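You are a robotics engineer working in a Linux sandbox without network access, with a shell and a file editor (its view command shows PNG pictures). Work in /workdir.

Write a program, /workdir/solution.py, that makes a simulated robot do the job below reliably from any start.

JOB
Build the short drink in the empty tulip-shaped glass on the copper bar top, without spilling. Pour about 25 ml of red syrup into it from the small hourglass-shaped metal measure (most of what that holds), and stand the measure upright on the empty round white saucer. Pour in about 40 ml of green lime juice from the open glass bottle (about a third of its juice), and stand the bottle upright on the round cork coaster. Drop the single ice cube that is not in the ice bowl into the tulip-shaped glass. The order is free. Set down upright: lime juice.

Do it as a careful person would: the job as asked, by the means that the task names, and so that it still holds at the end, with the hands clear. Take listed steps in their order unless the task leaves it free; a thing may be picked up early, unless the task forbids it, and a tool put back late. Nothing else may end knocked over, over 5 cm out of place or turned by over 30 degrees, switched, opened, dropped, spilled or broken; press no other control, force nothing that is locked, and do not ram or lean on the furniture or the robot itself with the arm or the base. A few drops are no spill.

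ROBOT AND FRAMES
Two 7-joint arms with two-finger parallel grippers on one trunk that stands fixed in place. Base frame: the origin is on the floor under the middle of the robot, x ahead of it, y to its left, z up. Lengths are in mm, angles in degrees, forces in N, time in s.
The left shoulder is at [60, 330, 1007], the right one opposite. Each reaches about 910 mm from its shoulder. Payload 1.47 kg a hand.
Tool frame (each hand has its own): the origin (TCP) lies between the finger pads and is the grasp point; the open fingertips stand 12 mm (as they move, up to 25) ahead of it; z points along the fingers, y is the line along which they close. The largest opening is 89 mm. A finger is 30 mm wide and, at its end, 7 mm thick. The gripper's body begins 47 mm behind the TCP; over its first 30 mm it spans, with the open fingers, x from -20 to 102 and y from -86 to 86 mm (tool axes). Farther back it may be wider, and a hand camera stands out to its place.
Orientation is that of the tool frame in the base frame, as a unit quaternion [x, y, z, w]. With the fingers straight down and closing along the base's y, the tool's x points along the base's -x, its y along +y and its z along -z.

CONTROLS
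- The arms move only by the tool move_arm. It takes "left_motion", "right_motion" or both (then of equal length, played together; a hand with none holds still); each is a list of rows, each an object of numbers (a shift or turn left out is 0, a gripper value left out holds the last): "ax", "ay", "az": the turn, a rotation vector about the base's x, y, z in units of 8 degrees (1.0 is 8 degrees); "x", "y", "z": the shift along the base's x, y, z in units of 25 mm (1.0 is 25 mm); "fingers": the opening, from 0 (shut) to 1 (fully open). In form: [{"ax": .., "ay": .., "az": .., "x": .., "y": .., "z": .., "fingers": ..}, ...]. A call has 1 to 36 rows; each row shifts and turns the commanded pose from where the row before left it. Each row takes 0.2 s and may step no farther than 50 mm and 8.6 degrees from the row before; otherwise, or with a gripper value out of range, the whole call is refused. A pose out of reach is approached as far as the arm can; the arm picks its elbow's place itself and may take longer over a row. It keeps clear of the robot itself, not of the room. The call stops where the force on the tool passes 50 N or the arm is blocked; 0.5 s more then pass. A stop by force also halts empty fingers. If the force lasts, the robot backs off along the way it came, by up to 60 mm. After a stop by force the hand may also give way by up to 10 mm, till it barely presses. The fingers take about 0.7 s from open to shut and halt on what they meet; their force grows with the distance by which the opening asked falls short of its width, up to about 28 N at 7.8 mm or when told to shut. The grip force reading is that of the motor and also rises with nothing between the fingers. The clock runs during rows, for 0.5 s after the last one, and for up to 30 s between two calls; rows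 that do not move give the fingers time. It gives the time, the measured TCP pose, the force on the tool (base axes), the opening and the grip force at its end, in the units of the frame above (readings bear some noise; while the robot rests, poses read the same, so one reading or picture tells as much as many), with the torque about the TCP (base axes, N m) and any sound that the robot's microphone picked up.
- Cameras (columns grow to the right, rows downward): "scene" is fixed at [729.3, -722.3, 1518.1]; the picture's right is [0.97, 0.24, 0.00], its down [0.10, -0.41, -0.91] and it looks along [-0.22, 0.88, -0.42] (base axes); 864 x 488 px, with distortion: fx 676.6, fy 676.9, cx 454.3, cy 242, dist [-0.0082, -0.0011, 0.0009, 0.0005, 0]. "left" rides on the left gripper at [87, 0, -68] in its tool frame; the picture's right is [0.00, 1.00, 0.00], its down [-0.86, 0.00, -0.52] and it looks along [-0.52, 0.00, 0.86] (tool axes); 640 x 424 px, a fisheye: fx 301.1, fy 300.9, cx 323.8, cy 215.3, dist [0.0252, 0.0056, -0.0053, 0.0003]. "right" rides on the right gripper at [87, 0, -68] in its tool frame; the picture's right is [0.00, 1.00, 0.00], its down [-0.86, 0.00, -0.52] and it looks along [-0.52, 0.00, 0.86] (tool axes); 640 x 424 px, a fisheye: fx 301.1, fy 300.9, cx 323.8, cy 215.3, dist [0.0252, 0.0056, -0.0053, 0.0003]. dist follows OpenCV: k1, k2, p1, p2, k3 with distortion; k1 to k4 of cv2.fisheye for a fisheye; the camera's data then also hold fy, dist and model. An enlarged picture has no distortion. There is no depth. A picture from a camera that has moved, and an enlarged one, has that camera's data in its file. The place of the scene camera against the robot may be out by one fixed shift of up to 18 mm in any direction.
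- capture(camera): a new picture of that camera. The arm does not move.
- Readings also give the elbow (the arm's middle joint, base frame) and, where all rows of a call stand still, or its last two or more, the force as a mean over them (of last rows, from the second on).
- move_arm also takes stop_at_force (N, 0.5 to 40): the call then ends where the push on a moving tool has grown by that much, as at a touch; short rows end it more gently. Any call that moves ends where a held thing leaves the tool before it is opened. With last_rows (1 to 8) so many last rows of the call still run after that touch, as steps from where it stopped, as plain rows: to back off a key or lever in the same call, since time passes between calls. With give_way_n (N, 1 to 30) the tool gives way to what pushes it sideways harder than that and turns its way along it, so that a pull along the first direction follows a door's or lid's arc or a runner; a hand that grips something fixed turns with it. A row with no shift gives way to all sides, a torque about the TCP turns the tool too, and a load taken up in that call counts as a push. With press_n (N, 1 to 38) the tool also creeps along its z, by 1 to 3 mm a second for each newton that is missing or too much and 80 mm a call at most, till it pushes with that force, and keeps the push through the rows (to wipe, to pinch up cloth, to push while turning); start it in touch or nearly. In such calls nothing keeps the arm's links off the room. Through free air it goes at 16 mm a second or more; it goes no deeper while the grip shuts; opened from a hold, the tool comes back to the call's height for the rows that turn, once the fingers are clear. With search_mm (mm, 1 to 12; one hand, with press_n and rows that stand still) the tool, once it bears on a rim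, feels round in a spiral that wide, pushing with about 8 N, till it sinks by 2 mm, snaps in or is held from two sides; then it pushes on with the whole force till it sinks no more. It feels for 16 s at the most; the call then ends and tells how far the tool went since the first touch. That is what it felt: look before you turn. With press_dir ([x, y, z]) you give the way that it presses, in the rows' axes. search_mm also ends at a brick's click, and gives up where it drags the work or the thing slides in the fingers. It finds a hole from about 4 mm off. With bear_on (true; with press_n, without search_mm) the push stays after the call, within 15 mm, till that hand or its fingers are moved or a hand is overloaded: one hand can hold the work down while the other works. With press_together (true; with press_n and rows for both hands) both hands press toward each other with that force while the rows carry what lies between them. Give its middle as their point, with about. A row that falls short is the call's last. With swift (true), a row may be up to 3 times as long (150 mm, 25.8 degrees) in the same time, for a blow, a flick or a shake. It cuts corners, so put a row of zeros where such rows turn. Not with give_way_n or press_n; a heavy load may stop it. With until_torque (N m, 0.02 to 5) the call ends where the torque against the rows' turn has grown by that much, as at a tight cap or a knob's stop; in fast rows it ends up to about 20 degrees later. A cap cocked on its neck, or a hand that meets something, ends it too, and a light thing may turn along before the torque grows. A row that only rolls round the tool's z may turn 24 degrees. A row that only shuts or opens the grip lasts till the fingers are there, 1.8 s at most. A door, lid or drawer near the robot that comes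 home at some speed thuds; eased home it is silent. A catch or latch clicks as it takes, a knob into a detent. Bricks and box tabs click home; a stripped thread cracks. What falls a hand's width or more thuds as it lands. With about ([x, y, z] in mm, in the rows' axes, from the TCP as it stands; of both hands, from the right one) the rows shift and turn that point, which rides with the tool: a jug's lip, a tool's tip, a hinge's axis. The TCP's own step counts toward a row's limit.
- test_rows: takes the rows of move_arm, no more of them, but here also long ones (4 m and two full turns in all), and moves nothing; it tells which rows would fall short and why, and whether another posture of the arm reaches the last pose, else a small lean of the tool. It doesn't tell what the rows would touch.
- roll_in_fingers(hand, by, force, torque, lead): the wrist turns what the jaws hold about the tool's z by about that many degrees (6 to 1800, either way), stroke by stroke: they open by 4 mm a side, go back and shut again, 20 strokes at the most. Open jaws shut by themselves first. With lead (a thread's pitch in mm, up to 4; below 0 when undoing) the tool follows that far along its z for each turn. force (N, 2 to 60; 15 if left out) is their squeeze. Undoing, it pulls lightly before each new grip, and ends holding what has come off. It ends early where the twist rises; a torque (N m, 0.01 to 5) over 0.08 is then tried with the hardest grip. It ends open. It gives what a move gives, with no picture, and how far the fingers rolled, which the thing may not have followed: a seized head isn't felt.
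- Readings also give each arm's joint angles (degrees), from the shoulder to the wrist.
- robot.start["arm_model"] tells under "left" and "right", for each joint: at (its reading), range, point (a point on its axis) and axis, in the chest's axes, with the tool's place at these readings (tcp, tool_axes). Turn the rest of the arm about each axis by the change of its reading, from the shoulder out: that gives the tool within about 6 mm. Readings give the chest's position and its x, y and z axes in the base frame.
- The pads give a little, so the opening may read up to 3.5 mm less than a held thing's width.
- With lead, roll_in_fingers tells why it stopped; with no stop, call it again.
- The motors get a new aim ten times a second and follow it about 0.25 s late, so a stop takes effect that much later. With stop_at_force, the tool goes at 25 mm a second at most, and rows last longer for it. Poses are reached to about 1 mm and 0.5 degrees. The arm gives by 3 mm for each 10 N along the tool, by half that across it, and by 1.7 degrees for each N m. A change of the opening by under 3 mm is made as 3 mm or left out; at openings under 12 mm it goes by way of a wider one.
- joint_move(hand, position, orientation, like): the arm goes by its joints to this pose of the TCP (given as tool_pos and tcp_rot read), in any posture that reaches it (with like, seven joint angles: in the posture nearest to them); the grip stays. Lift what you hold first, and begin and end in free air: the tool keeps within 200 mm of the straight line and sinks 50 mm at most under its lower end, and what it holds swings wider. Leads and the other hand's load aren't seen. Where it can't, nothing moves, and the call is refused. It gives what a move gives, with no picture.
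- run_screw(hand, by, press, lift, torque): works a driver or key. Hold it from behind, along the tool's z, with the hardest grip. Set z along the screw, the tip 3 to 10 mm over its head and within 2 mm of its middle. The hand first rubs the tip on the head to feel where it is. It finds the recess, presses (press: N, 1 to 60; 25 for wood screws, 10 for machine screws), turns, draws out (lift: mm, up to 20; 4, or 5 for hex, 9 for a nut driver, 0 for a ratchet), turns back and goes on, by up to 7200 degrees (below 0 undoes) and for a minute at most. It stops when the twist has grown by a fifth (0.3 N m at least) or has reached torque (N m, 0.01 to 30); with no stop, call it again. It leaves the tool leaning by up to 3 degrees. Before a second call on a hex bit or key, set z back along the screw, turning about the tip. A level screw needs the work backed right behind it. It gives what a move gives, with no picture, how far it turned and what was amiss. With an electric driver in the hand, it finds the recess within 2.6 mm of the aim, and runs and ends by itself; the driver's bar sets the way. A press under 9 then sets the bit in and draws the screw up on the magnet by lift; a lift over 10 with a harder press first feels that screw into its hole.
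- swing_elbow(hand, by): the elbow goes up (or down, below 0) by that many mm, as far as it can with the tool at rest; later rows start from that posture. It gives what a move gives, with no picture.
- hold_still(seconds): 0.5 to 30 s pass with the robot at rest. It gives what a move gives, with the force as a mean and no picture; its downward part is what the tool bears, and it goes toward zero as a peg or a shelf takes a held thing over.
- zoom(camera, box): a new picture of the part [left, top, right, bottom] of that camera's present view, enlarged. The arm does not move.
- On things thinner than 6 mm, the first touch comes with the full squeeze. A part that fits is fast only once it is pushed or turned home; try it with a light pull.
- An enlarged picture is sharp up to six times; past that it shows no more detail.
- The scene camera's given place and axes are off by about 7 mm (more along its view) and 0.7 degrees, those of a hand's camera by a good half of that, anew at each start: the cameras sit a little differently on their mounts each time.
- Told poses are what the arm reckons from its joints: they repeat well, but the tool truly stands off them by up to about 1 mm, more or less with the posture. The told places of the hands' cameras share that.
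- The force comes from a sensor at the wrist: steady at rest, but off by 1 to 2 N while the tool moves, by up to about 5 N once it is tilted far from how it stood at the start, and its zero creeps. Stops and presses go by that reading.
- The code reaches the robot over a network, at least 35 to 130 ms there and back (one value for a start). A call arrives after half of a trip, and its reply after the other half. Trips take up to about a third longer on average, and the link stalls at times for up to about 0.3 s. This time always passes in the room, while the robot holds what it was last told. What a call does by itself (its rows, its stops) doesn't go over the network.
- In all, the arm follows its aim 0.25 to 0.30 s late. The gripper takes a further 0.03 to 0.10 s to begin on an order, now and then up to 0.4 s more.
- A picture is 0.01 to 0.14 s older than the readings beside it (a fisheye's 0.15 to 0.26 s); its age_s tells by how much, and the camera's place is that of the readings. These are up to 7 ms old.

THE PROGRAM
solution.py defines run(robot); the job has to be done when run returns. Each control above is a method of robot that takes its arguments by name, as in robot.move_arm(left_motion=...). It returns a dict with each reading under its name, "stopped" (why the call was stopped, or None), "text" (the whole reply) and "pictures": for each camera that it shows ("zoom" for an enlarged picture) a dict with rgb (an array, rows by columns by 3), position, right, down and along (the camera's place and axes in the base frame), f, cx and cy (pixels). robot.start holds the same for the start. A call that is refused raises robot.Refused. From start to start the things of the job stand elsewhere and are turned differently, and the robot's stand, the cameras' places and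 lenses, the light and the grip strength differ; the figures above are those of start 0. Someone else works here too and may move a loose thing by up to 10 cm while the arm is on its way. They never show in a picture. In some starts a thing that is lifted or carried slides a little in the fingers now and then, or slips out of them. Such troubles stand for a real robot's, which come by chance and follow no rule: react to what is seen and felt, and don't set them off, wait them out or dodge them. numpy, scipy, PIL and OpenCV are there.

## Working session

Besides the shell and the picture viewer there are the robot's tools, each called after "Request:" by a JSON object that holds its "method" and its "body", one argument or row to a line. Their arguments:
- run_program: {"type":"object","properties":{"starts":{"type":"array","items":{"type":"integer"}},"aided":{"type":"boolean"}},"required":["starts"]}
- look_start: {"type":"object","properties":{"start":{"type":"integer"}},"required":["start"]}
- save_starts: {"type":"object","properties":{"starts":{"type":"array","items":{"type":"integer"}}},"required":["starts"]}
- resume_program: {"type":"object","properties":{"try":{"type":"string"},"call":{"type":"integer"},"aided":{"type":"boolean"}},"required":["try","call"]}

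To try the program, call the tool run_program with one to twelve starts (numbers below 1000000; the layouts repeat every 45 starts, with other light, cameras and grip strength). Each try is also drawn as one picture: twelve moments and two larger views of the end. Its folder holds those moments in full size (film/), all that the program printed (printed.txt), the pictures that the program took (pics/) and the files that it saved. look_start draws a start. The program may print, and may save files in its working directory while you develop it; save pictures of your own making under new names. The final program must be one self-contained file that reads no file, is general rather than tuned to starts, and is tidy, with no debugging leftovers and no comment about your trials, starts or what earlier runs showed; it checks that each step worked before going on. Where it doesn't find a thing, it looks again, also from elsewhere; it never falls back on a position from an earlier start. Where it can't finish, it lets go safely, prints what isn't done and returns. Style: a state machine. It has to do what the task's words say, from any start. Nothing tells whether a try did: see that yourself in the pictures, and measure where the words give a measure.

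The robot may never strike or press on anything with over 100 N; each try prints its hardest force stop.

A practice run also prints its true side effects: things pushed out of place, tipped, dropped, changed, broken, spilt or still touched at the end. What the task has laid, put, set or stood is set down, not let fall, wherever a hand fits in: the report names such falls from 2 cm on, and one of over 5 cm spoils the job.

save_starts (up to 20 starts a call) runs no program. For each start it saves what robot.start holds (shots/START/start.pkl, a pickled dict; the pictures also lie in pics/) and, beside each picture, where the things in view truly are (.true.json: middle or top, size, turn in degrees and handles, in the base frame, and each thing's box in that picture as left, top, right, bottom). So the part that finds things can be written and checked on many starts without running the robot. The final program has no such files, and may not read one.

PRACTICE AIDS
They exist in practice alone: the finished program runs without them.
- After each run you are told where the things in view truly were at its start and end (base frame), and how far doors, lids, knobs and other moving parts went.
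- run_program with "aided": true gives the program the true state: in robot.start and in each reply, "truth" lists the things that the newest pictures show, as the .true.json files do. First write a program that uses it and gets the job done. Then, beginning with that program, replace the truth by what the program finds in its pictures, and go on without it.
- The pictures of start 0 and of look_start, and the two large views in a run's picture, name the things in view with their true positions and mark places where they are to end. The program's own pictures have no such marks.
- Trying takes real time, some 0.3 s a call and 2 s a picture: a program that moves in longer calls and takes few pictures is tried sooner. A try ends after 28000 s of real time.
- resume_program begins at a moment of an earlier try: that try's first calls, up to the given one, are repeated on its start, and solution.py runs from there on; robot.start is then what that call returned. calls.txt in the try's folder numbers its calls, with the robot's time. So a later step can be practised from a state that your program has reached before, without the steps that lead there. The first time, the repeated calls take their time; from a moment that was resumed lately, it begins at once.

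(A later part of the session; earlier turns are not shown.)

```bash
cd /workdir && cat parts/f_view.py parts/g_survey.py
```

```text
# ---------------------------------------------------------------- pictures

GRAIN = 1.2                             # pixels to a mm, at the most, at which outlines are sought
CUBE_SHARE = 0.12                       # of the top of the drink that a floating cube covers at least
MENISCUS = 1.2                          # the drink stands this much higher at the wall of the glass


class View:
    """A picture with the place and lens of its camera, and the parts of it that the robot hides."""

    def __init__(self, picture, camera, balls):
        self.camera, self.rgb = camera, picture["rgb"]
        self.told = np.array(picture["position"]), np.array([picture[axis] for axis in ("right", "down", "along")])
        self.position, self.axes = self.told
        self.focal = np.array([picture["f"], picture.get("fy", picture["f"])])
        self.centre = np.array([picture["cx"], picture["cy"]])
        self.fisheye = picture.get("model") == "fisheye"
        self.dist = np.array(picture.get("dist", np.zeros(5)), float)
        self.balls = balls

    @property
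    def logs(self):
        return cv2.LUT(self.rgb, np.log(np.arange(12.0, 268.0, dtype=np.float32)))

    def mount(self, error):
        """Corrects the told pose by a turn (degrees) and a shift, both in the camera's own axes."""
        position, axes = self.told
        self.position, self.axes = position + error[3:] @ axes, turn(error[:3]).T @ axes
        return self

    def project(self, points):
        local = (points - self.position) @ self.axes.T
        off = np.maximum(np.hypot(local[..., 0], local[..., 1]), 1e-9)
        if self.fisheye:
            angle = np.minimum(np.arctan2(off, local[..., 2]), 1.5)
            reach = angle * np.polyval(np.r_[self.dist[3::-1], 1.0], angle * angle)
        else:
            slope = np.minimum(off / np.maximum(local[..., 2], 1e-9), 2.0)
            reach = slope * np.polyval(np.r_[self.dist[1::-1], 1.0], slope * slope)
        return local[..., :2] * (reach / off)[..., None] * self.focal + self.centre

    def rays(self, pixels):
        """Directions of pixels in the camera's own axes."""
        flat = (pixels - self.centre) / self.focal
        angle = reach = np.maximum(np.linalg.norm(flat, axis=-1, keepdims=True), 1e-9)
        for _ in range(5 * self.fisheye):
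            angle = reach / np.polyval(np.r_[self.dist[3::-1], 1.0], angle * angle)
        angle = angle if self.fisheye else np.arctan(reach)
        return np.concatenate([flat * np.sin(angle) / reach, np.cos(angle)], -1)

    def on_plane(self, rays, height=0.0):
        rays = rays @ self.axes
        return self.position + rays * (TABLE + height - self.position[2]) / rays[..., 2:]

    @cached_property
    def clear(self):
        """1 where the picture shows the room, 0 where one of the balls or the edge of the lens hides it."""
        (rows, columns), balls = self.rgb.shape[:2], self.balls
        rays = self.rays(np.stack(np.meshgrid(np.arange(0.5, columns, 2), np.arange(0.5, rows, 2)), -1))
        local = (balls[:, :3] - self.position) @ self.axes.T
        away = np.linalg.norm(local, axis=1)
        outside = away > balls[:, 3] + 5.0
        limits = np.sqrt(1 - (balls[outside, 3] / away[outside]) ** 2)
        clear = (rays @ unit(local[outside]).T < limits).all(-1) & (rays[..., 2] > np.cos(np.radians(58.0)))
        if self.camera in HANDS:
            clear &= rays[..., 1] < 0.6 * rays[..., 2]      # the body of the gripper
        return cv2.resize(clear.astype(np.uint8), (columns, rows))

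    def shows(self, points):
        return self.sample(self.clear, points) > 0

    def sample(self, image, points):
        """Values of an image of this view at points in the room; 0 outside of it."""
        pixels = self.project(points).astype(np.float32)
        return cv2.remap(image, pixels.reshape(len(pixels), -1, 2), None, cv2.INTER_LINEAR).reshape(
            points.shape[:-1] + image.shape[2:])


def blur(image, sigma):
    return cv2.GaussianBlur(image, (0, 0), sigma)


def edge_field(logs):
    """Edges as vectors at twice the angle of their normal, nearly 1 long where they stand out."""
    logs = blur(logs, 0.6)
    across, along = cv2.Sobel(logs, -1, 0, 1, scale=0.125), cv2.Sobel(logs, -1, 1, 0, scale=0.125)
    parts = across ** 2 - along ** 2, 2 * across * along, across ** 2 + along ** 2
    tensor = blur(np.stack([part.mean(-1) for part in parts], -1), 0.8)
    return tensor[..., :2] / (tensor[..., 2] + 0.7 * blur(tensor[..., 2], 3.5) + 0.016 ** 2)[..., None]


def plane_grid(low, high, cell):
    """Points on the bar top; x grows with the row and y with the column."""
    return on_table(np.stack(np.meshgrid(*(np.arange(a, b, cell) for a, b in zip(low, high)), indexing="ij"), -1))


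def mount_errors(views):
    """How each hand camera sits off its told pose, from the pattern of the bar top seen from many places."""
    cell, half, reach = 1.5, 16, 10
    grid = plane_grid((TABLE_FRONT, -650.0), (1050.0, 650.0), cell)
    margin = half + reach
    rows, columns = np.mgrid[margin:grid.shape[0] - margin:20, margin:grid.shape[1] - margin:20].reshape(2, -1)
    errors, sizes = np.zeros((2, 6)), np.array([0.4, 0.4, 0.4, 4.0, 4.0, 4.0])
    for _ in range(2):
        patterns, merits, sightings = [], [], []
        for view in views:
            view.mount(errors[HANDS.index(view.camera)])
            grey = view.sample(view.logs.mean(-1), grid)
            pattern = blur(grey, 1.0) - blur(grey, 4.0)
            patterns.append(pattern / np.sqrt(blur(pattern ** 2, 5.0) + 1e-5))
            whole = ndimage.minimum_filter(view.shows(grid) & (np.abs(pattern) < 0.12), 2 * half + 1)
            merits.append(whole[rows, columns] * unit(view.position - grid[rows, columns])[:, 2])
        for row, column, merit in zip(rows, columns, np.transpose(merits)):
            first, *others = np.argsort(-merit)[:max((merit > 0.55).sum(), 1)]
            patch = patterns[first][row - half:row + half + 1, column - half:column + half + 1]
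            for other in others:
                window = patterns[other][row - margin:row + margin + 1, column - margin:column + margin + 1]
                match, shift = peak(cv2.matchTemplate(window, patch, cv2.TM_CCOEFF_NORMED))
                if match > 0.55:
                    spot = grid[row, column]
                    sightings += [(first, spot), (other, spot + np.r_[cell * (shift - reach), 0.0])]
        if len(sightings) < 60:
            raise Trouble("the bar top shows too little pattern")
        index, spots = (np.array(part) for part in zip(*sightings))
        rays = {i: (spots[index == i] - view.position) @ view.axes.T for i, view in enumerate(views)}

        def misfit(x):
            for i, view in enumerate(views):
                spots[index == i] = view.mount(x.reshape(2, 6)[HANDS.index(view.camera)]).on_plane(rays[i])
            return np.r_[(spots[::2] - spots[1::2])[:, :2].ravel(), (x.reshape(2, 6) / sizes).ravel()]

        for scale in (3.0, 0.7):
            fit = optimize.least_squares(misfit, errors.ravel(), loss="cauchy", f_scale=scale)
            errors = fit.x.reshape(2, 6)
    return dict(zip(HANDS, errors))


def peak(scores):
    """The highest score and its place, to a fraction of a cell."""
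    index = np.array(np.unravel_index(np.argmax(scores), scores.shape))
    top, place = scores[tuple(index)], index.astype(float)
    for axis, step in enumerate(np.eye(scores.ndim, dtype=int)):
        if 0 < index[axis] < scores.shape[axis] - 1:
            before, after = scores[tuple(index - step)], scores[tuple(index + step)]
            place[axis] += (after - before) / (4 * top - 2 * before - 2 * after + 1e-9)
    return float(top), place


def outline_match(view, name, feet, rots):
    """How well a picture shows the lines of a thing in each of these nearby poses, and what share of them is in sight."""
    foot, rot = feet[len(feet) // 2], rots[len(rots) // 2]
    points, directions = SHAPES[name].lines((view.position - foot) @ rot)
    spots = foot + points @ rot.T
    run = view.project(spots + 0.1 * directions @ rot.T) - view.project(spots)
    twice = 2 * np.arctan2(-run[:, 1], run[:, 0])
    shrink = min(1.0, GRAIN * np.linalg.norm(spots.mean(0) - view.position) / view.focal[0])
    edges = cv2.resize(edge_field(cv2.resize(view.logs, None, fx=shrink, fy=shrink, interpolation=cv2.INTER_AREA)),
                       view.clear.shape[::-1])
    seen = view.shows(spots[None])[0]
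    if not seen.any():
        return np.zeros(len(feet)), 0.0
    found = view.sample(edges, feet[:, None] + points[seen] @ np.swapaxes(rots, 1, 2))
    return (found[..., 0] * np.cos(twice[seen]) + found[..., 1] * np.sin(twice[seen])).mean(1), seen.mean()


def fit_pose(views, name, pose_of, spans):
    """The parameters, within these (reach, step) spans, of the pose that the pictures show best, and its match."""
    axes = [step * np.arange(-round(reach / step), round(reach / step) + 1) for reach, step in spans]
    grid = np.stack(np.meshgrid(*axes, indexing="ij"), -1)
    matches, shares = zip(*(outline_match(view, name, *pose_of(grid.reshape(-1, len(spans)))) for view in views))
    match, index = peak((np.dot(shares, matches) / max(sum(shares), 0.3)).reshape(grid.shape[:-1]))
    return grid.reshape(-1, len(spans))[0] + index * [step for _, step in spans], match


def fit_standing(views, name, foot, yaw=0.0, reach=9.0, yaw_reach=12.0):
    """The foot and the turn of a thing that stands near this place, and how well the pictures show it there."""
    def pose_of(x):
        return foot + x * [1.0, 1.0, 0.0], turn((yaw + x[:, 2:]) * UP)

    x, match = fit_pose(views, name, pose_of, [(reach, 1.0), (reach, 1.0), (yaw_reach * (name == "cube"), 3.0)])
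    return foot + x * [1.0, 1.0, 0.0], yaw + x[2], match


def confirm(view, name, foot, yaw=0.0, slack=8.0):
    """The foot and the turn of a thing as the picture shows it; Trouble unless it shows it at this place."""
    fitted, yaw, match = fit_standing([view], name, foot, yaw, reach=18.0, yaw_reach=18.0)
    if match < 0.16 or np.linalg.norm(fitted - foot) > slack:
        raise Trouble(f"the {name} is not seen where it was")
    return fitted, yaw


def fit_held(view, name, place, rot, foot):
    """How a vessel that was upright, with its foot there in the tool frame, has slid in the fingers.

    Gives its foot as it is now, how far it has swung about the closing line, and the match.
    """
    def pose_of(x):
        swing = turn(x[:, 2:] * rot[:, 1])
        return place + swing @ (rot @ foot) + x[:, :1] * np.cross(rot[:, 1], -UP) - x[:, 1:2] * UP, swing

    x, match = fit_pose([view], name, pose_of, [(6.0, 1.5), (21.0, 1.5), (16.0, 1.0)])
    return (pose_of(x[None])[0][0] - place) @ rot, x[2], match


class Gauge:
    """Reads the level of the drink off the far wall of the glass, in pictures that are all taken from one place."""

    HEIGHTS = np.arange(8.0, 56.0, 0.1)
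    DEPTH = np.array([1.0, -3.0, 1.0])      # weights of log colours: the drink is redder and darker than the copper

    def __init__(self, view, glass, level):
        """Starts from a picture with the drink at about this level."""
        self.glass, self.wall, self.level = glass, self.wall_colours(view, glass), level
        if level > 0:
            slope = ndimage.gaussian_filter1d(np.median(self.wall @ self.DEPTH, 1), 5.0, order=1)
            self.level = self.HEIGHTS[np.argmin(slope * (np.abs(self.HEIGHTS - MENISCUS - level) < 3.0))] - MENISCUS

    @classmethod
    def wall_colours(cls, view, glass):
        heights, arc = cls.HEIGHTS[:, None, None], heading(bearing(glass - view.position) + np.linspace(-45.0, 45.0, 41))
        return view.sample(view.logs, glass + heights * UP + SHAPES["glass"].bore_at(np.maximum(heights, 17.0)) * arc)

    def rise(self, view):
        """How much has been poured in since the last picture, from the top of the band that has deepened in colour."""
        confirm(view, "glass", self.glass)
        before = SHAPES["glass"].volume_at(self.level)
        change = ndimage.gaussian_filter1d(np.median((self.wall_colours(view, self.glass) - self.wall) @ self.DEPTH, 1), 3.0)
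        change -= np.median(change[-100:])      # the camera sets its exposure anew
        wet = np.flatnonzero(change[:-100] > 0.22)
        if len(wet):
            near = change[max(wet[-1] - 25, 0):wet[-1] + 10]
            top = max(wet[-1] - 25, 0) + np.flatnonzero(near > near.max() / 2)[-1]
            self.level = max(self.HEIGHTS[top] - MENISCUS, self.level)
        return SHAPES["glass"].volume_at(self.level) - before


def drink_top(view, glass, level):
    """The log colours of the top of the drink."""
    radii = 24.0 * np.sqrt(np.linspace(0, 1, 12))[:, None, None]
    return view.sample(blur(view.logs, 1.0), glass + level * UP + radii * heading(np.arange(0, 360, 10.0))).reshape(-1, 3)


def cube_share(top):
    """How much of the top of the drink is pale, as it is where an ice cube floats."""
    return np.mean(top[:, 1] > np.percentile(top[:, 1], 20) + 0.5)
# ---------------------------------------------------------------- what stands on the bar top

COPPER, WHITE, CORK, LIME = (0.0, 0.0, 0.0), (-0.33, -0.35, 0.36), (-0.15, -0.05, 0.25), (-0.22, -0.02, -0.06)


@dataclass(frozen=True)
class Look:
    """How a thing is known from above. Tints are log(red/green), log(green/blue) and half the log brightness."""
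    ring: tuple         # height and radius of its plainest rim
    tints: tuple        # (height, radius, tint against the bar top) of circles on or round it
    least: float        # score from which it counts as found


LOOKS = {
    "coaster": Look((6, 50), ((6, 35, CORK),), 0.3),
    "saucer": Look((20, 74.5), ((12, 55, WHITE),), 0.35),
    "glass": Look((110, 34), ((105, 20, COPPER),), 0.19),
    "measure": Look((88, 21.5), (), 0.24),
    "bottle": Look((169, 24), ((169, 14, COPPER), (14, 18, LIME)), 0.17),
    "cube": Look((25, 14), ((22, 7, WHITE), (0, 34, COPPER)), 0.15),
}


class Sweep:
    """Lays the edges of many views on level planes; they add up only at the height where they truly are."""

    CELL, LOW, SHAPE = 2.0, np.array([280.0, -780.0]), (400, 790)
    HEIGHTS = np.arange(0.0, 270.0, 4.0)
    FULL = np.float32(500)      # edges are kept as whole numbers, of which this one stands for 1

    def __init__(self, views):
        self.views, self.layers, self.corners = views, [], []
        for view in views:
            grid = plane_grid(view.position[:2] - 680.0, view.position[:2] + 680.0, self.CELL)
            clear = ndimage.minimum_filter(view.shows(grid), 4)
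            left, top, width, height = cv2.boundingRect(clear.astype(np.uint8))
            grid, clear = (part[top:top + height + 1, left:left + width + 1] for part in (grid, clear))
            layer = np.dstack([edge_field(view.sample(view.logs, grid)), clear]) * clear[..., None]
            self.layers.append(np.round(layer * self.FULL).astype(np.int16))
            self.corners.append(grid[0, 0, :2].copy())
        middle = plane_grid((450.0, -500.0), (900.0, 500.0), 10.0)
        self.copper = {hand: np.median(np.concatenate([view.sample(view.logs, middle)[view.shows(middle)]
                                                       for view in views if view.camera == hand]), 0) for hand in HANDS}

    def _mapping(self, i, height):
        eye = self.views[i].position
        scale = (eye[2] - TABLE) / (eye[2] - TABLE - height)
        offset = (eye[:2] + (self.LOW - eye[:2]) * scale - self.corners[i]) / self.CELL
        return np.array([[scale, 0.0, offset[1]], [0.0, scale, offset[0]]])

    def _laid(self, layer, i, height):
        return cv2.warpAffine(layer, self._mapping(i, height), self.SHAPE[::-1], flags=cv2.INTER_LINEAR | cv2.WARP_INVERSE_MAP)

    def total(self, height):
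        """The sum of the edges on this plane, and the number of views that show each spot."""
        total = sum(self._laid(layer, i, height) for i, layer in enumerate(self.layers)) / self.FULL
        return total[..., :2], total[..., 2]

    def rings(self, height, radius):
        """How clearly a level ring of this size shows round each spot."""
        edges, count = self.total(height)
        reach = int(radius / self.CELL) + 4
        x, y = np.mgrid[-reach:reach + 1, -reach:reach + 1] * self.CELL
        band, twice = np.exp(-((np.hypot(x, y) - radius) / 2.0) ** 2), 2 * np.arctan2(y, x)
        return sum(cv2.filter2D(edges[..., i] / (count + 2.0), -1, band * wave(twice) / band.sum())
                   for i, wave in enumerate((np.cos, np.sin)))

    def tint(self, points):
        """The usual tint that the steeper views show at these points."""
        logs = [view.sample(view.logs, points[None])[0][view.shows(points[None])[0] & (unit(view.position - points)[:, 2] > 0.6)]
                - self.copper[view.camera] for view in self.views]
        logs = np.concatenate(logs) @ np.array([[1, -1, 0], [0, 1, -1], [1 / 6, 1 / 6, 1 / 6]]).T
        return np.median(logs, 0) if len(logs) else np.full(3, np.inf)

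    def find(self, name, stands=(), last=None):
        """The foot and the turn of a thing that stands on the bar top or on one of these stands; None if it is not seen.

        Where the thing was last, its outline is enough to know it by.
        """
        look, best = LOOKS[name], (LOOKS[name].least, None)
        for base in (0.0, STAND_HEIGHT)[:1 + bool(stands)]:
            rings = self.rings(look.ring[0] + base, look.ring[1])
            for _ in range(5):
                clarity, index = peak(rings)
                cv2.circle(rings, (int(index[1]), int(index[0])), 15, 0.0, -1)
                foot = on_table(self.LOW + index * self.CELL, base)
                top = foot + look.ring[0] * UP
                views = [view for view in self.views if view.shows(np.array([[foot, top]])).all()]
                if not views or any(np.linalg.norm(foot - stand) < 35.0 for stand in stands) != (base > 0):
                    continue
                views.sort(key=lambda view: np.linalg.norm(view.position - top))
                fitted, yaw, match = fit_standing(views[:6], name, foot, reach=4.0, yaw_reach=45.0)
                amiss = sum(np.sum((self.tint(foot + z * UP + r * heading(np.arange(0, 360, 20.0))) - tint) ** 2)
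                            for z, r, tint in look.tints)
                stayed = last is not None and np.linalg.norm(foot - last) < 10.0
                score = (clarity + match) / 2 * (1.0 if stayed else np.exp(-amiss / 0.45 ** 2))
                if score > best[0]:
                    best = score, ((foot + fitted) / 2, yaw)
        return best[1]

    def cube_in(self, glass, level):
        """Whether the steeper views show an ice cube on the drink."""
        top = glass + level * UP
        shares = [cube_share(drink_top(view, glass, level)) for view in self.views
                  if view.shows(top[None, None]).all() and unit(view.position - top)[2] > 0.7]
        return bool(shares) and np.median(shares) > CUBE_SHARE

    def clutter(self, things):
        """The height of all but these things, on the grid of the room; what no view shows counts as tall."""
        solid = self.agreement()
        front = np.argmax(np.median(solid[0, :130, 190:-190], 1)) + 6       # the near edge of the bar top
        solid = solid > 0.8 * self.FULL
        solid[self.HEIGHTS < 14.0] = solid[:, :front] = False
        level, row, column = np.nonzero(solid)
        points = on_table(self.LOW + np.c_[row, column] * self.CELL, self.HEIGHTS[level])
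        solid[solid] = np.all([SHAPES[name].distance(foot, points) > 12.0 for name, foot in things.items()], 0)
        clusters = ndimage.label(ndimage.maximum_filter(solid, (3, 4, 4)))[0][solid]
        solid[solid] = np.bincount(clusters)[clusters] >= 60
        tops = np.zeros(self.SHAPE, np.float32)
        for level, height in enumerate(self.HEIGHTS):
            rims = cv2.morphologyEx(solid[level:].any(0).astype(np.uint8), cv2.MORPH_CLOSE, np.ones((9, 9)))
            for rim in cv2.findContours(rims, cv2.RETR_EXTERNAL, cv2.CHAIN_APPROX_SIMPLE)[0]:
                one_thing = cv2.minEnclosingCircle(rim)[1] * self.CELL < 65.0
                cv2.fillPoly(tops, [cv2.convexHull(rim) if one_thing else rim], height * 1.12)
        tops[front:][self.total(16.0)[1][front:] < 2] = TALLEST
        rows, columns = (np.round((axis - low) / self.CELL).astype(int) for axis, low in zip(Room.GRID, self.LOW))
        heights = cv2.dilate(tops, np.ones((2, 2)))[np.ix_(rows.clip(0, self.SHAPE[0] - 1), columns.clip(0, self.SHAPE[1] - 1))]
        return np.minimum(heights, TALLEST)

    def agreement(self):
        """For each height, how well the views agree on edges; each edge counts only where it fits best."""
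        strengths, rivals = np.empty((len(self.HEIGHTS), *self.SHAPE), np.int16), []
        for height, strength in zip(self.HEIGHTS, strengths):
            edges, count = self.total(height)
            strength[:] = self.FULL * np.hypot(edges[..., 0], edges[..., 1]) / np.sqrt(count + 2.0)
        for i, layer in enumerate(self.layers):
            rivals.append(np.zeros(layer.shape[:2], np.int16))
            for height, strength in zip(self.HEIGHTS, strengths):
                np.maximum(rivals[i], cv2.warpAffine(strength, self._mapping(i, height), layer.shape[1::-1]), out=rivals[i])
        for height, strength in zip(self.HEIGHTS, strengths):
            total = np.zeros((*self.SHAPE, 3), np.float32)
            for i, (layer, rival) in enumerate(zip(self.layers, rivals)):
                laid = self._laid(layer, i, height)
                laid[strength <= np.float32(0.85) * self._laid(rival, i, height), :2] = 0
                total += laid
            strength[:] = np.hypot(total[..., 0], total[..., 1]) / np.sqrt(total[..., 2] / self.FULL + 2.0)
        return strengths
```

```bash
cd /workdir && cat parts/h_scout.py parts/e_rig.py
```

```text
# ---------------------------------------------------------------- looking about

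def hidden_share(eyes, targets, room, balls):
    """For each eye, the share of the targets that the things in the room or these balls hide from it."""
    rays, offsets = unit(eyes[:, None] - targets), balls[:, :3] - targets[:, None]
    ahead = np.maximum(np.einsum("eti,tbi->etb", rays, offsets), 0)
    by_balls = (offsets ** 2).sum(-1) - ahead ** 2 < (balls[:, 3] + 6.0) ** 2
    by_things = room.distance(targets[:, None] + np.arange(15.0, 450.0, 12.0)[:, None] * rays[:, :, None]) < 7.0
    return (by_balls.any(-1) | by_things.any(-1)).mean(1)


class Scout:
    """Takes the hand cameras about, high over the bar top, and takes their pictures."""

    # Where the camera surveys the bar top from, and where it rests: x, y on the hand's own side, z, and its pitch.
    EYES = ((340, 530, 1420, 88), (345, 290, 1420, 88), (310, 70, 1370, 72), (450, 170, 1370, 78),
            (600, 60, 1370, 84), (740, 160, 1370, 90), (590, 280, 1370, 84), (730, 400, 1370, 90),
            (610, 520, 1370, 84), (460, 380, 1370, 80), (440, 620, 1370, 80))
    REST = (500, 660, 1480)

    def __init__(self, rig):
        self.rig, self.errors, self.rests = rig, {}, {}
        heights = np.outer(Room.GRID[0] > TABLE_FRONT, np.full(len(Room.GRID[1]), TALLEST))
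        self.sky = Room(Room.field_of(heights), {})     # what is free whatever stands on the bar top

    def view(self, hand, picture):
        balls = np.concatenate([self.rig.balls(side) for side in HANDS])
        return View(picture, hand, balls).mount(self.errors.get(hand, np.zeros(6)))

    def capture(self, hand):
        self.rig.wait(0.5)      # pictures are older than the readings, so the arm has to be at rest
        return self.view(hand, self.rig.call("capture", camera=hand)["pictures"][hand])

    def close_up(self, hand, point, reach):
        """An enlarged picture of what lies within reach of a point."""
        lens, (place, rot) = self.rig.robot.start["pictures"][hand], self.rig.pose(hand)
        local = CAMERA_AXES @ ((point - place) @ rot - CAMERA_AT)
        middle = lens["f"] * np.arccos(unit(local)[2]) * unit(local[:2]) + [lens["cx"], lens["cy"]]
        half = lens["f"] * reach / np.linalg.norm(local)
        box = np.clip(np.r_[middle - half, middle + half], 0, np.tile(lens["rgb"].shape[1::-1], 2))
        return self.view(hand, self.rig.call("zoom", camera=hand, box=box.tolist())["pictures"]["zoom"])

    def aim(self, hand, eye, yaw, pitch, scatter=1.0):
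        """Takes the camera to about this place and direction; tells whether it got there."""
        rig, room = self.rig, replace(self.sky, other=self.rig.outline(OTHER[hand]))
        off = rig.rng.normal(0, 1, (300, 6)) * rig.rng.uniform(0, 1, (300, 1))
        eye = eye + rig.rng.normal(0, 30.0 * (scatter - 1), 3) * [1, 1, 0]
        plans = camera_postures(rig.arms[hand], room, rig.joints(hand), eye + off[:, :3] * [25, 25, 15], yaw + off[:, 3] * 20,
                                pitch + off[:, 4] * 6, off[:, 5] * 8, 0.3 * (off ** 2).sum(1))
        return self.take_first(hand, plans, room)

    def take_first(self, hand, plans, room):
        """Takes the arm to the first of these postures that has a way to it; tells whether one had."""
        for i in range(min(len(plans), 3)):
            try:
                self.rig.travel(hand, plans["q"][i], room)
                return True
            except NoWay:
                continue
        return False

    def survey(self, scatter):
        """Pictures of the whole bar top, from places that scatter so much; both hands end at rest."""
        sides = {"left": np.array([1.0, 1.0, 1.0]), "right": np.array([1.0, -1.0, 1.0])}
        inmost_last = sorted(HANDS, key=lambda hand: -(self.rig.pose(hand)[0] * sides[hand])[1])
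        views = [self.capture(hand) for hand in HANDS]
        for hands, eyes in ((inmost_last, self.EYES[:1]), (HANDS, self.EYES[1:])):
            for hand in hands:
                for *eye, pitch in eyes:
                    eye = sides[hand] * eye
                    if self.aim(hand, eye, 0.6 * bearing(eye - self.rig.arms[hand].shoulder), pitch, scatter):
                        views.append(self.capture(hand))
                if len(eyes) > 1:
                    self.aim(hand, sides[hand] * self.REST, 35.0 * sides[hand][1], 65.0)
                    views.append(self.capture(hand))
                    self.rests[hand] = self.rig.joints(hand)
        self.errors = self.errors or mount_errors(views)
        return [view.mount(self.errors[view.camera]) for view in views]

    def rest(self, hand, room):
        if hand in self.rests:
            self.rig.travel(hand, self.rests[hand], room)

    def watch(self, hand, targets, room, balls, outlines):
        """Takes the camera to where neither the room nor these balls hide the targets.

        The arm stays clear of these outlines of the other one, the first of which is how that stands now.
        """
        rig, count = self.rig, 1200
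        yaw, pitch, away = (rig.rng.uniform(*span, count) for span in ((-150, 150), (24, 60), (400, 850)))
        eyes = targets.mean(0) - away[:, None] * heading(yaw, pitch)
        cost = away / 150.0 + np.maximum(pitch - 35.0, 0) / 3.0 + 25.0 * hidden_share(eyes, targets, room, balls)
        off = rig.rng.uniform(-1, 1, (3, count))
        plans = camera_postures(rig.arms[hand], replace(self.sky, other=outlines + [0, 0, 0, 25.0]), rig.joints(hand), eyes,
                                yaw + 22.0 * off[0], pitch + 8.0 + 12.0 * off[1], 10.0 * off[2], cost)
        if not self.take_first(hand, plans, replace(self.sky, other=outlines[0])):
            raise Trouble(f"the {hand} hand finds no place to watch from")
        rig.wait(1.0)
# ---------------------------------------------------------------- moving the robot

PLUMB = np.radians(8.0)     # joint moves do not stop where the upper arm is more upright than this
CAMERA_AT = np.array([87.0, 0.0, -68.0])
CAMERA_DIP = 31.0       # the hand camera looks this much below the fingers
CAMERA_AXES = np.array([[0.0, 1.0, 0.0], [-0.857, 0.0, -0.515], [-0.515, 0.0, 0.857]])    # right, down, along


@dataclass(frozen=True)
class Pace:
    """Limits of a move; a degree of turn counts for `lever` mm."""
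    speed: float
    acceleration: float
    lever: float


BRISK, STEADY = Pace(200.0, 600.0, 6.0), Pace(130.0, 150.0, 5.0)
CAREFUL, GENTLE, BRIMFUL = Pace(70.0, 250.0, 4.0), Pace(30.0, 40.0, 4.0), Pace(90.0, 50.0, 5.0)


def joint_route(arm, room, start, goal, opening, barred):
    """Postures that lead from start to goal by free, straight joint moves, wide of the barred ones."""
    ends = room.spare(arm, np.array([start, goal]), opening)
    least = min(ends.min() - 1.0, 0.0)

    def price(a, b, steps=24):
        a, b = np.broadcast_arrays(a, b)
        postures = a[:, None] + np.linspace(0, 1, steps)[:, None] * (b - a)[:, None]
        spare = room.spare(arm, postures, opening)
        for q in barred:
            wide = 0.8 * min(np.linalg.norm(q - start), np.linalg.norm(q - goal), 0.7)
            spare[np.linalg.norm(postures - q, axis=-1) < wide] = -np.inf
        length = np.linalg.norm((b - a) * [1.5, 1.5, 1.0, 1.0, 0.5, 0.6, 0.3], axis=1)
        return np.where(spare.min(1) > least, length * (1 + 6.0 * np.exp(-np.maximum(spare, -50.0) / 15.0).mean(1)) + 0.1, np.inf)

    for spread in (0.3, 0.5, 0.8):
        share = arm.rng.choice([0.0, 0.25, 0.5, 0.75, 1.0], (500, 1))
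        vias = start + share * (goal - start) + arm.rng.normal(0, spread, (500, 7)) * arm.rng.uniform(0.2, 1, (500, 1))
        vias = np.clip(vias, arm.low + 0.15, arm.high - 0.15)
        vias = np.r_[[start, goal], vias[(room.spare(arm, vias, opening) > 20.0) & (arm.cramp(vias) < 0.5)][:200]]
        out, home = price(start, vias), price(vias, goal)
        out[0] = home[1] = 0.0
        apart = np.linalg.norm(vias[:, None] - vias, axis=-1)
        first, last = np.unravel_index(np.argsort((out[:, None] + apart + home).ravel())[:300], apart.shape)
        total = out[first] + np.where(first == last, 0.0, price(vias[first], vias[last])) + home[last]
        for i in np.argsort(total)[:10]:
            route = np.array([start, vias[first[i]], vias[last[i]], goal])
            if np.isfinite(total[i]) and np.isfinite(price(route[:-1], route[1:], 160)).all():
                return route
    return None


class Rig:
    """The robot with its latest readings, and moves that are smooth and checked."""

    ROW_TIME, MOST_ROWS = 0.2, 36
    JOINT_STEP = np.radians([30.0, 30.0, 30.0, 30.0, 40.0, 40.0, 60.0])

    def __init__(self, robot):
        self.robot, self.state, self.rng = robot, dict(robot.start), np.random.default_rng(0)
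        chest = np.array(robot.start["chest position"])
        self.arms = {hand: Arm(robot.start["arm_model"][hand], chest, self.rng) for hand in HANDS}

    def call(self, control, **arguments):
        try:
            reply = getattr(self.robot, control)(**arguments)
        except self.robot.Refused as refusal:
            raise Trouble(f"{control} was refused: {refusal}")
        self.state.update(reply)
        return reply

    def pose(self, hand):
        return np.array(self.state[f"{hand}_tool_pos"]), Rotation.from_quat(self.state[f"{hand}_tcp_rot"]).as_matrix()

    def joints(self, hand):
        return np.radians(self.state[f"{hand}_joint angles"])

    def opening(self, hand):
        return self.state[f"{hand}_grip_width"]

    def outline(self, hand):
        return self.arms[hand].outline(self.joints(hand))

    def balls(self, hand):
        """Balls (x, y, z, radius) that cover the arm and its hand as they are now."""
        (centres, radii, _, _), (place, rot) = self.arms[hand].body(self.joints(hand), self.opening(hand)), self.pose(hand)
        centres[len(Arm.LINKS):] = place + hand_balls(self.opening(hand))[0] @ rot.T
        return np.c_[centres, radii + 2.0]

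    def wait(self, seconds):
        self.call("hold_still", seconds=seconds)

    def play(self, hand, places, rots, **options):
        """One row to each of these tool poses; tells why the call stopped, if it did."""
        place, rot = self.pose(hand)
        shifts = np.diff(np.r_[[place], places], axis=0) / 25.0
        turns = turn_between(np.r_[[rot], rots[:-1]], rots) / 8.0
        rows = [dict(zip(("x", "y", "z", "ax", "ay", "az"), row)) for row in np.c_[shifts, turns].tolist()]
        return self.call("move_arm", **{f"{hand}_motion": rows}, **options)["stopped"]

    def glide(self, hand, places, rots, pace):
        """Moves through these tool poses, easing in at the start and out at the end."""
        place, rot = self.pose(hand)
        places, rots = np.r_[[place], places], np.r_[[rot], rots]
        shifts, turns = np.diff(places, axis=0), turn_between(rots[:-1], rots[1:])
        marks = np.r_[0, np.cumsum(np.sqrt((shifts ** 2 + (pace.lever * turns) ** 2).sum(1)) + 1e-6)]
        if marks[-1] < 2.0:
            return
        parts = int(marks[-1] * 1.5 / pace.speed / (self.ROW_TIME * self.MOST_ROWS)) + 1
        length = marks[-1] / parts
        seconds = max(1.5 * length / pace.speed, np.sqrt(6.0 * length / pace.acceleration))
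        s = np.linspace(0, 1, int(np.clip(np.ceil(seconds / self.ROW_TIME), 1, self.MOST_ROWS)) + 1)[1:]
        for part in range(parts):
            at = np.interp((part + s * s * (3 - 2 * s)) * length, marks, np.arange(len(marks)))
            leg = np.minimum(at.astype(int), len(shifts) - 1)
            share = (at - leg)[:, None]
            path = places[leg] + share * shifts[leg], turn(share * turns[leg]) @ rots[leg]
            stopped = self.play(hand, *path)
            place, rot = self.pose(hand)
            if stopped or np.linalg.norm(place - path[0][-1]) > 5.0 or np.linalg.norm(turn_between(rot, path[1][-1])) > 3.0:
                raise Trouble(f"the {hand} arm did not get through: {stopped or 'out of reach'}")

    def shift(self, hand, by, pace):
        place, rot = self.pose(hand)
        self.glide(hand, [place + by], [rot], pace)

    def lower(self, hand, place, rot):
        """Lowers the tool toward this pose, or a little past it, till what it holds bears on something."""
        for _ in range(12):
            start = self.pose(hand)[0][2] - place[2]
            heights = np.arange(start - 1.5, -8.0, -1.5)[:self.MOST_ROWS, None]
            if not len(heights):
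                break
            touched = self.play(hand, place + heights * UP, np.tile(rot, (len(heights), 1, 1)), stop_at_force=3.0)
            end = self.pose(hand)[0][2] - place[2]
            if touched and min(end, start - end) < 3.0:     # an early touch counts once it is felt twice
                return
        raise Trouble("nothing bears the thing that is set down")

    def fingers(self, hand, *openings):
        """Takes the fingers through these openings, one to a row."""
        rows = [{"fingers": float(np.clip(opening / MAX_OPENING, 0, 1))} for opening in openings]
        self.call("move_arm", **{f"{hand}_motion": rows})

    def travel(self, hand, goal, room):
        """Takes the empty hand to a posture, by short joint moves along a free route."""
        arm, barred = self.arms[hand], []
        if np.abs(goal - self.joints(hand)).max() < 0.01:
            return
        for _ in range(6):
            route = joint_route(arm, room, self.joints(hand), goal, self.opening(hand), barred)
            if route is None:
                break
            stops = []
            for a, b in zip(route, route[1:]):
                steps = int(np.ceil(np.abs((b - a) / self.JOINT_STEP).max()))
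                between = np.linspace(a, b, steps + 1)[1:-1]
                stops += [*between[np.abs(between[:, 1]) > PLUMB], b][:steps]
            for q in stops:
                off = self.joint_step(hand, q)
                if off > 45.0 and not (np.isfinite(off) and q is stops[-1]):
                    barred.append(q)
                    break
            else:
                return
        raise NoWay(f"no free way for the {hand} arm")

    def joint_step(self, hand, q):
        """One joint move; tells how far the arm ends from the posture that was asked for."""
        arm = self.arms[hand]
        points, _, place, rot = arm.forward(q)
        try:
            stopped = self.call("joint_move", hand=hand, position=place.tolist(), like=np.degrees(q).tolist(),
                                orientation=Rotation.from_matrix(rot).as_quat().tolist())["stopped"]
        except Trouble:
            return np.inf
        if stopped:
            raise Trouble(f"the {hand} arm was stopped: {stopped}")
        reached = self.joints(hand)
        return max(np.linalg.norm(arm.forward(reached)[0] - points, axis=1).max(), 60.0 * np.abs(reached - q).max())


def camera_postures(arm, room, q, eyes, gaze_yaw, gaze_pitch, roll, cost):
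    """Free postures, the best first, that put the hand's camera at one of these places and directions."""
    rot = turn(roll[:, None] * heading(gaze_yaw, gaze_pitch)) @ tool_axes(gaze_yaw, gaze_pitch - CAMERA_DIP)
    place = eyes - rot @ CAMERA_AT
    plans, planner = Batch(cost=cost, eye=eyes, opening=np.full(len(cost), MAX_OPENING)), Planner(arm, room)
    plans = Batch.join([planner.postures(plans, place, rot, room, near) for near in (None, q)])
    if len(plans):
        plans = plans.take((arm.cramp(plans["q"]) < 0.5) & (plans["q"][:, 5] > np.radians(20.0)))
    if len(plans):
        play = np.minimum(plans["q"] - arm.low, arm.high - plans["q"]).min(1)
        spare = room.spare(arm, plans["q"], MAX_OPENING)
        plans["cost"] += np.linalg.norm(plans["q"] - q, axis=1) + np.exp((0.2 - play) / 0.15) + 3.0 * np.exp(-spare / 20.0)
    return plans.best(5)
```

```bash
cd /workdir && cat parts/c_arm.py
```

```text
# ---------------------------------------------------------------- the arms and the room they need

def fingertip(opening):
    """How far the fingertips stand ahead of the TCP."""
    return np.interp(opening, [22, 44, 71, 89], [25, 24, 19, 12])


def hand_balls(opening):
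    """Centres (tool frame) and radii of balls that cover the hand at these openings."""
    half, tip = np.asarray(opening, float) / 2, fingertip(opening)
    out, back = np.interp(opening, [0, 44, 89], [46, 64, 78]), np.interp(opening, [0, 44, 89], [-44, -51, -70])
    balls = [(94, 0, -83, 20), (60, 0, -106, 12), (0, 0, -160, 44), (-42, 0, -94, 17), (-42, 0, -108, 17)]
    for side in (-1, 1):
        balls += [(x, side * (half + y), tip - z, r) for x in (-9, 9) for y, z, r in ((5, 5, 6), (7, 21, 8))]
        balls += [(0, side * (half + 13), tip - 45, 14), (0, side * (half + 12 + out) / 2, (tip - 45 + back) / 2, 13),
                  (0, side * out, back, 11), (0, side * 22, -90, 31), (0, side * 14, -125, 36)]
        balls += [(x, side * y, z, 15) for x in (-10, 10) for y, z in ((13, -61), (39, -56))]
    centres = np.stack([np.stack(np.broadcast_arrays(x, y, z, half)[:3], -1) for x, y, z, _ in balls], -2)
    return centres.astype(float), np.array([ball[3] for ball in balls], float)


class Arm:
    """Kinematics of one arm, for many postures at once."""

    TURN_LENGTH = 200.0     # mm of error that a radian of error counts for
    # Balls that cover the links of the right arm: joint, place from it in the zero posture, radius.
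    LINKS = np.array([
        (1, 0, 62, 10, 70), (1, 0, 66, 100, 66), (1, 0, 0, 150, 54), (1, 0, 0, 205, 54),
        (2, 8, 4, -42, 55), (2, 52, 24, 0, 55),
        (3, 0, -30, 0, 54), (3, 0, -73, 0, 55), (3, -40, -72, 45, 55), (3, -76, -70, 84, 56), (3, -78, -8, 90, 56),
        (3, -78, 0, 142, 53), (3, -78, 0, 190, 52),
        (4, 0, -10, -112, 52), (4, 0, -46, -72, 48), (4, 0, -50, -30, 47), (4, 0, -48, 6, 48),
        (5, 0, 14, 0, 48), (5, -40, 10, 2, 48), (5, -76, 0, 4, 48), (5, -76, 0, 50, 45)])
    UPPER, OUTER = slice(0, 4), slice(12, 26)       # the balls of the upper arm, and from the wrist to the hand

    def __init__(self, model, chest, rng):
        self.rng = rng
        self.low, self.high = np.radians(model["range"]).T
        self.high[5] = min(self.high[5], np.radians(155.0))     # short of folding the hand onto the forearm
        self._take_as_zero(np.array(model["point"]) + chest, unit(np.array(model["axis"])), np.array(model["tcp"]) + chest,
                           Rotation.from_matrix(np.array(model["tool_axes"]).T).as_matrix())
        self._take_as_zero(*self.forward(-np.radians(model["at"])))
        self.shoulder = self.points[0]
        self.link_places = self.LINKS[:, 1:4] * [1.0, -np.sign(self.shoulder[1]), 1.0]      # the left arm is its mirror image
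        self.seeds, keys = map(np.concatenate, zip(*(self._draw_seeds(10000) for _ in range(15))))
        self.seed_index = cKDTree(keys)

    def _draw_seeds(self, count):
        """Postures over the bar top to start a search from, and the keys of their poses."""
        seeds = self.rng.uniform(self.low + 0.2, self.high - 0.2, (count, 7))
        points, _, _, tool = self.forward(seeds)
        usable = (points[:, 3, 2] > self.shoulder[2] - 20) & (points[:, 6, 2] > TABLE) & (points[:, 6, 0] > 50)
        return seeds[usable], self._pose_key(points[usable, 6], tool[usable])

    def _take_as_zero(self, points, axes, tcp, tool):
        self.points, self.axes, self.tcp, self.tool = points, axes, tcp, tool
        self.cross = np.cross(np.eye(3), axes[:, None])

    @staticmethod
    def _pose_key(flange, tool):
        return np.c_[flange - 97.0 * tool[:, :, 2], 150.0 * tool[:, :, 2], 60.0 * tool[:, :, 0]]

    def frames(self, q):
        """The point on each joint, and the orientation of the link behind it."""
        angle = q[..., None, None]
        rots = np.eye(3) + np.sin(angle) * self.cross + (1 - np.cos(angle)) * (self.cross @ self.cross)
        points = np.empty(q.shape + (3,))
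        points[..., 0, :] = self.points[0]
        for i in range(1, 7):
            points[..., i, :] = points[..., i - 1, :] + rots[..., i - 1, :, :] @ (self.points[i] - self.points[i - 1])
            rots[..., i, :, :] = rots[..., i - 1, :, :] @ rots[..., i, :, :]
        return points, rots

    def _tool_pose(self, points, rots):
        return points[..., 6, :] + rots[..., 6, :, :] @ (self.tcp - self.points[6]), rots[..., 6, :, :] @ self.tool

    def forward(self, q):
        """Joint points, joint axes, tool place and tool orientation."""
        points, rots = self.frames(q)
        return (points, apply(rots, self.axes), *self._tool_pose(points, rots))

    def step(self, q, place, rot, damping):
        """The least joint step toward a tool pose, and the error before it."""
        points, axes, tcp, tool = self.forward(q)
        twist = np.cross(np.swapaxes(tool, -1, -2), np.swapaxes(rot, -1, -2)).sum(-2) / 2
        sine = np.linalg.norm(twist, axis=-1, keepdims=True)
        angle = np.arctan2(sine, ((tool * rot).sum((-1, -2))[..., None] - 1) / 2)
        error = np.concatenate([place - tcp, self.TURN_LENGTH * twist * angle / np.maximum(sine, 1e-9)], -1)
        jac = np.concatenate([np.cross(axes, tcp[..., None, :] - points), self.TURN_LENGTH * axes], -1)
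        gram = np.swapaxes(jac, -1, -2) @ jac + damping ** 2 * np.eye(6)
        return (jac @ np.linalg.solve(gram, error[..., None]))[..., 0], np.linalg.norm(error, axis=-1)

    def swung(self, q, by):
        """The postures with the elbow swung a little, by so many degrees of joint travel, the tool at rest."""
        points, axes, tcp, _ = self.forward(q)
        jac = np.concatenate([np.cross(axes, tcp[..., None, :] - points), self.TURN_LENGTH * axes], -1)
        return q + np.radians(by) * np.linalg.svd(jac)[0][..., 6]

    @staticmethod
    def cramp(q):
        """A cost for postures that joint moves are loath to take: far folded, the upper arm plumb or far askew."""
        lean, fold = np.degrees(q[..., 1]), np.degrees(q[..., 3])
        askew = np.hypot(lean * np.sin(q[..., 0]), np.minimum(lean * np.cos(q[..., 0]), 0))
        return np.maximum([fold - 150.0, 10.0 - np.abs(lean), askew - 38.0], 0).sum(0) / 4.0

    def solve(self, place, rot, q=None):
        """Postures for tool poses, near q or else drawn by chance, and which of them are good."""
        if q is None:
            near = self.seed_index.query(self._pose_key(place - 150.0 * rot[:, :, 2], rot), k=12)[1]
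            q = self.seeds[near[np.arange(len(near)), self.rng.integers(0, 12, len(near))]]
        for damping in [40.0] * 4 + [12.0] * 4 + [3.0] * 5:
            dq, error = self.step(q, place, rot, damping)
            dq *= np.minimum(1, 0.6 / np.maximum(np.abs(dq).max(-1, keepdims=True), 1e-9))
            q = np.clip(q + dq, self.low + 0.15, self.high - 0.15)
        return q, error < 0.5

    def follow(self, q, places, rots):
        """The postures along tool paths, and the strain of each: 1 at a limit or a singular spot."""
        postures, strain = [], np.zeros(len(q))
        for i in range(places.shape[1]):
            before, errors = q, []
            for damping in (6.0, 3.0, 2.0):
                dq, error = self.step(q, places[:, i], rots[:, i], damping)
                q = q + np.clip(dq, -0.6, 0.6)
                errors.append(error)
            haste = np.abs(q - before).max(-1) * self.TURN_LENGTH / (errors[0] + 3.0)
            play = np.minimum(q - self.low, self.high - q).min(-1)
            strain = np.max([strain, haste / 6.0, errors[-1] / 3.0, np.exp((0.1 - play) / 0.15)], 0)
            postures.append(q)
        return np.stack(postures, 1), strain

    def body(self, q, opening):
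        """Centres of the balls that cover the links and the hand, their radii, and the tool pose."""
        points, rots = self.frames(q)
        tcp, tool = self._tool_pose(points, rots)
        joint = self.LINKS[:, 0]
        links = points[..., joint, :] + apply(rots[..., joint, :, :], self.link_places)
        hand, radii = hand_balls(opening)
        centres = np.concatenate([links, tcp[..., None, :] + hand @ np.swapaxes(tool, -1, -2)], -2)
        return centres, np.r_[self.LINKS[:, 4], radii], tcp, tool

    def outline(self, q):
        """Fewer, larger balls (x, y, z, radius) that cover the arm in these postures."""
        centres, radii, tcp, tool = self.body(q, MAX_OPENING)
        count = len(self.LINKS) + 3
        centres = np.concatenate([centres[..., :count, :], (tcp - 45 * tool[..., 2])[..., None, :]], -2)
        sizes = np.broadcast_to(np.r_[radii[:count], 85.0], centres.shape[:-1])
        return np.concatenate([centres, sizes[..., None]], -1)


@dataclass(frozen=True)
class Room:
    """What stands in the way of an arm."""
    field: np.ndarray           # distances to the clutter, on a grid
    things: dict                # the things of the job: where their feet are
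    cube_yaw: float = 0.0
    other: np.ndarray = None    # the outline of the other arm

    CELL, FAR = 4.0, 110.0
    LOW, HIGH = np.array([200.0, -800.0, TABLE]), np.array([1120.0, 820.0, TABLE + 340])
    GRID = [np.arange(low, high, 4.0, dtype=np.float32) for low, high in zip(LOW, HIGH)]

    @classmethod
    def field_of(cls, heights):
        """Distances to a height map that is laid on the grid."""
        field = np.full([len(axis) for axis in cls.GRID], cls.FAR, np.float32)
        for top in np.arange(10.0, heights.max() + 10, 10.0):
            aside = cv2.distanceTransform((heights <= top - 10).astype(np.uint8), cv2.DIST_L2, 5) * cls.CELL
            above = np.maximum(cls.GRID[2] - TABLE - top, 0).astype(np.float32)
            np.minimum(field, np.sqrt(np.minimum(aside, cls.FAR)[..., None] ** 2 + above ** 2), out=field)
        return field

    def without(self, *names):
        return replace(self, things={name: foot for name, foot in self.things.items() if name not in names})

    def distance(self, points):
        nearest = np.full(points.shape[:-1], self.FAR, np.float32)
        low = (points[..., 2] < TABLE + 300) & (points[..., 0] > self.LOW[0])
        points = points[low].astype(np.float32)
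        index = np.clip(((points - self.LOW) / self.CELL + 0.5).astype(np.int32), 0, np.array(self.field.shape) - 1)
        found = self.field[tuple(index.T)]
        for name, foot in self.things.items():
            found = np.minimum(found, SHAPES[name].distance(foot, points))
        nearest[low] = found
        return nearest

    def spare(self, arm, q, opening, load=None):
        """The least spare room of each posture; `load` are held points in the tool frame."""
        centres, radii, tcp, tool = arm.body(q, opening)
        link = np.arange(len(radii)) < len(arm.LINKS)
        x, y, z = np.moveaxis(centres, -1, 0)
        clutter = self.distance(centres) - radii - np.where(link, 8.0, 4.0)
        table = np.hypot(np.maximum(TABLE_FRONT - x, 0), np.maximum(z - TABLE, 0)) - radii
        post = np.minimum(np.minimum(np.hypot(x, y) - 70.0, z - 800.0), x + 165.0) - radii      # and the space behind
        x, y, z, outer = x[..., arm.OUTER], y[..., arm.OUTER], z[..., arm.OUTER], radii[arm.OUTER]
        stands = np.sqrt((x - 60.0) ** 2 + (np.abs(y) - 330.0) ** 2 + np.maximum(z - 1060.0, 0) ** 2) - 120.0 - outer
        fold = np.linalg.norm(centres[..., arm.OUTER, None, :] - centres[..., None, arm.UPPER, :], axis=-1)
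        fold = (fold - radii[arm.UPPER]).min(-1) - outer - 8.0
        table = np.where(link, table - 8.0, 6.0 * (table - 2.0))
        spare = np.min([gaps.min(-1) for gaps in (clutter, table, post, stands, fold)], 0)
        if load is not None:
            spare = np.minimum(spare, self.distance(tcp[..., None, :] + load @ np.swapaxes(tool, -1, -2)).min(-1) - 3.0)
        if self.other is not None:
            mine, theirs = arm.outline(q), self.other.reshape(-1, 4)
            squared = (mine[..., :3] ** 2).sum(-1)[..., None] + (theirs[:, :3] ** 2).sum(-1) - 2 * mine[..., :3] @ theirs[:, :3].T
            apart = (np.sqrt(np.maximum(squared, 0)) - theirs[:, 3]).min(-1) - mine[..., 3]
            spare = np.minimum(spare, apart.min(-1) - 25.0)
        return spare
```

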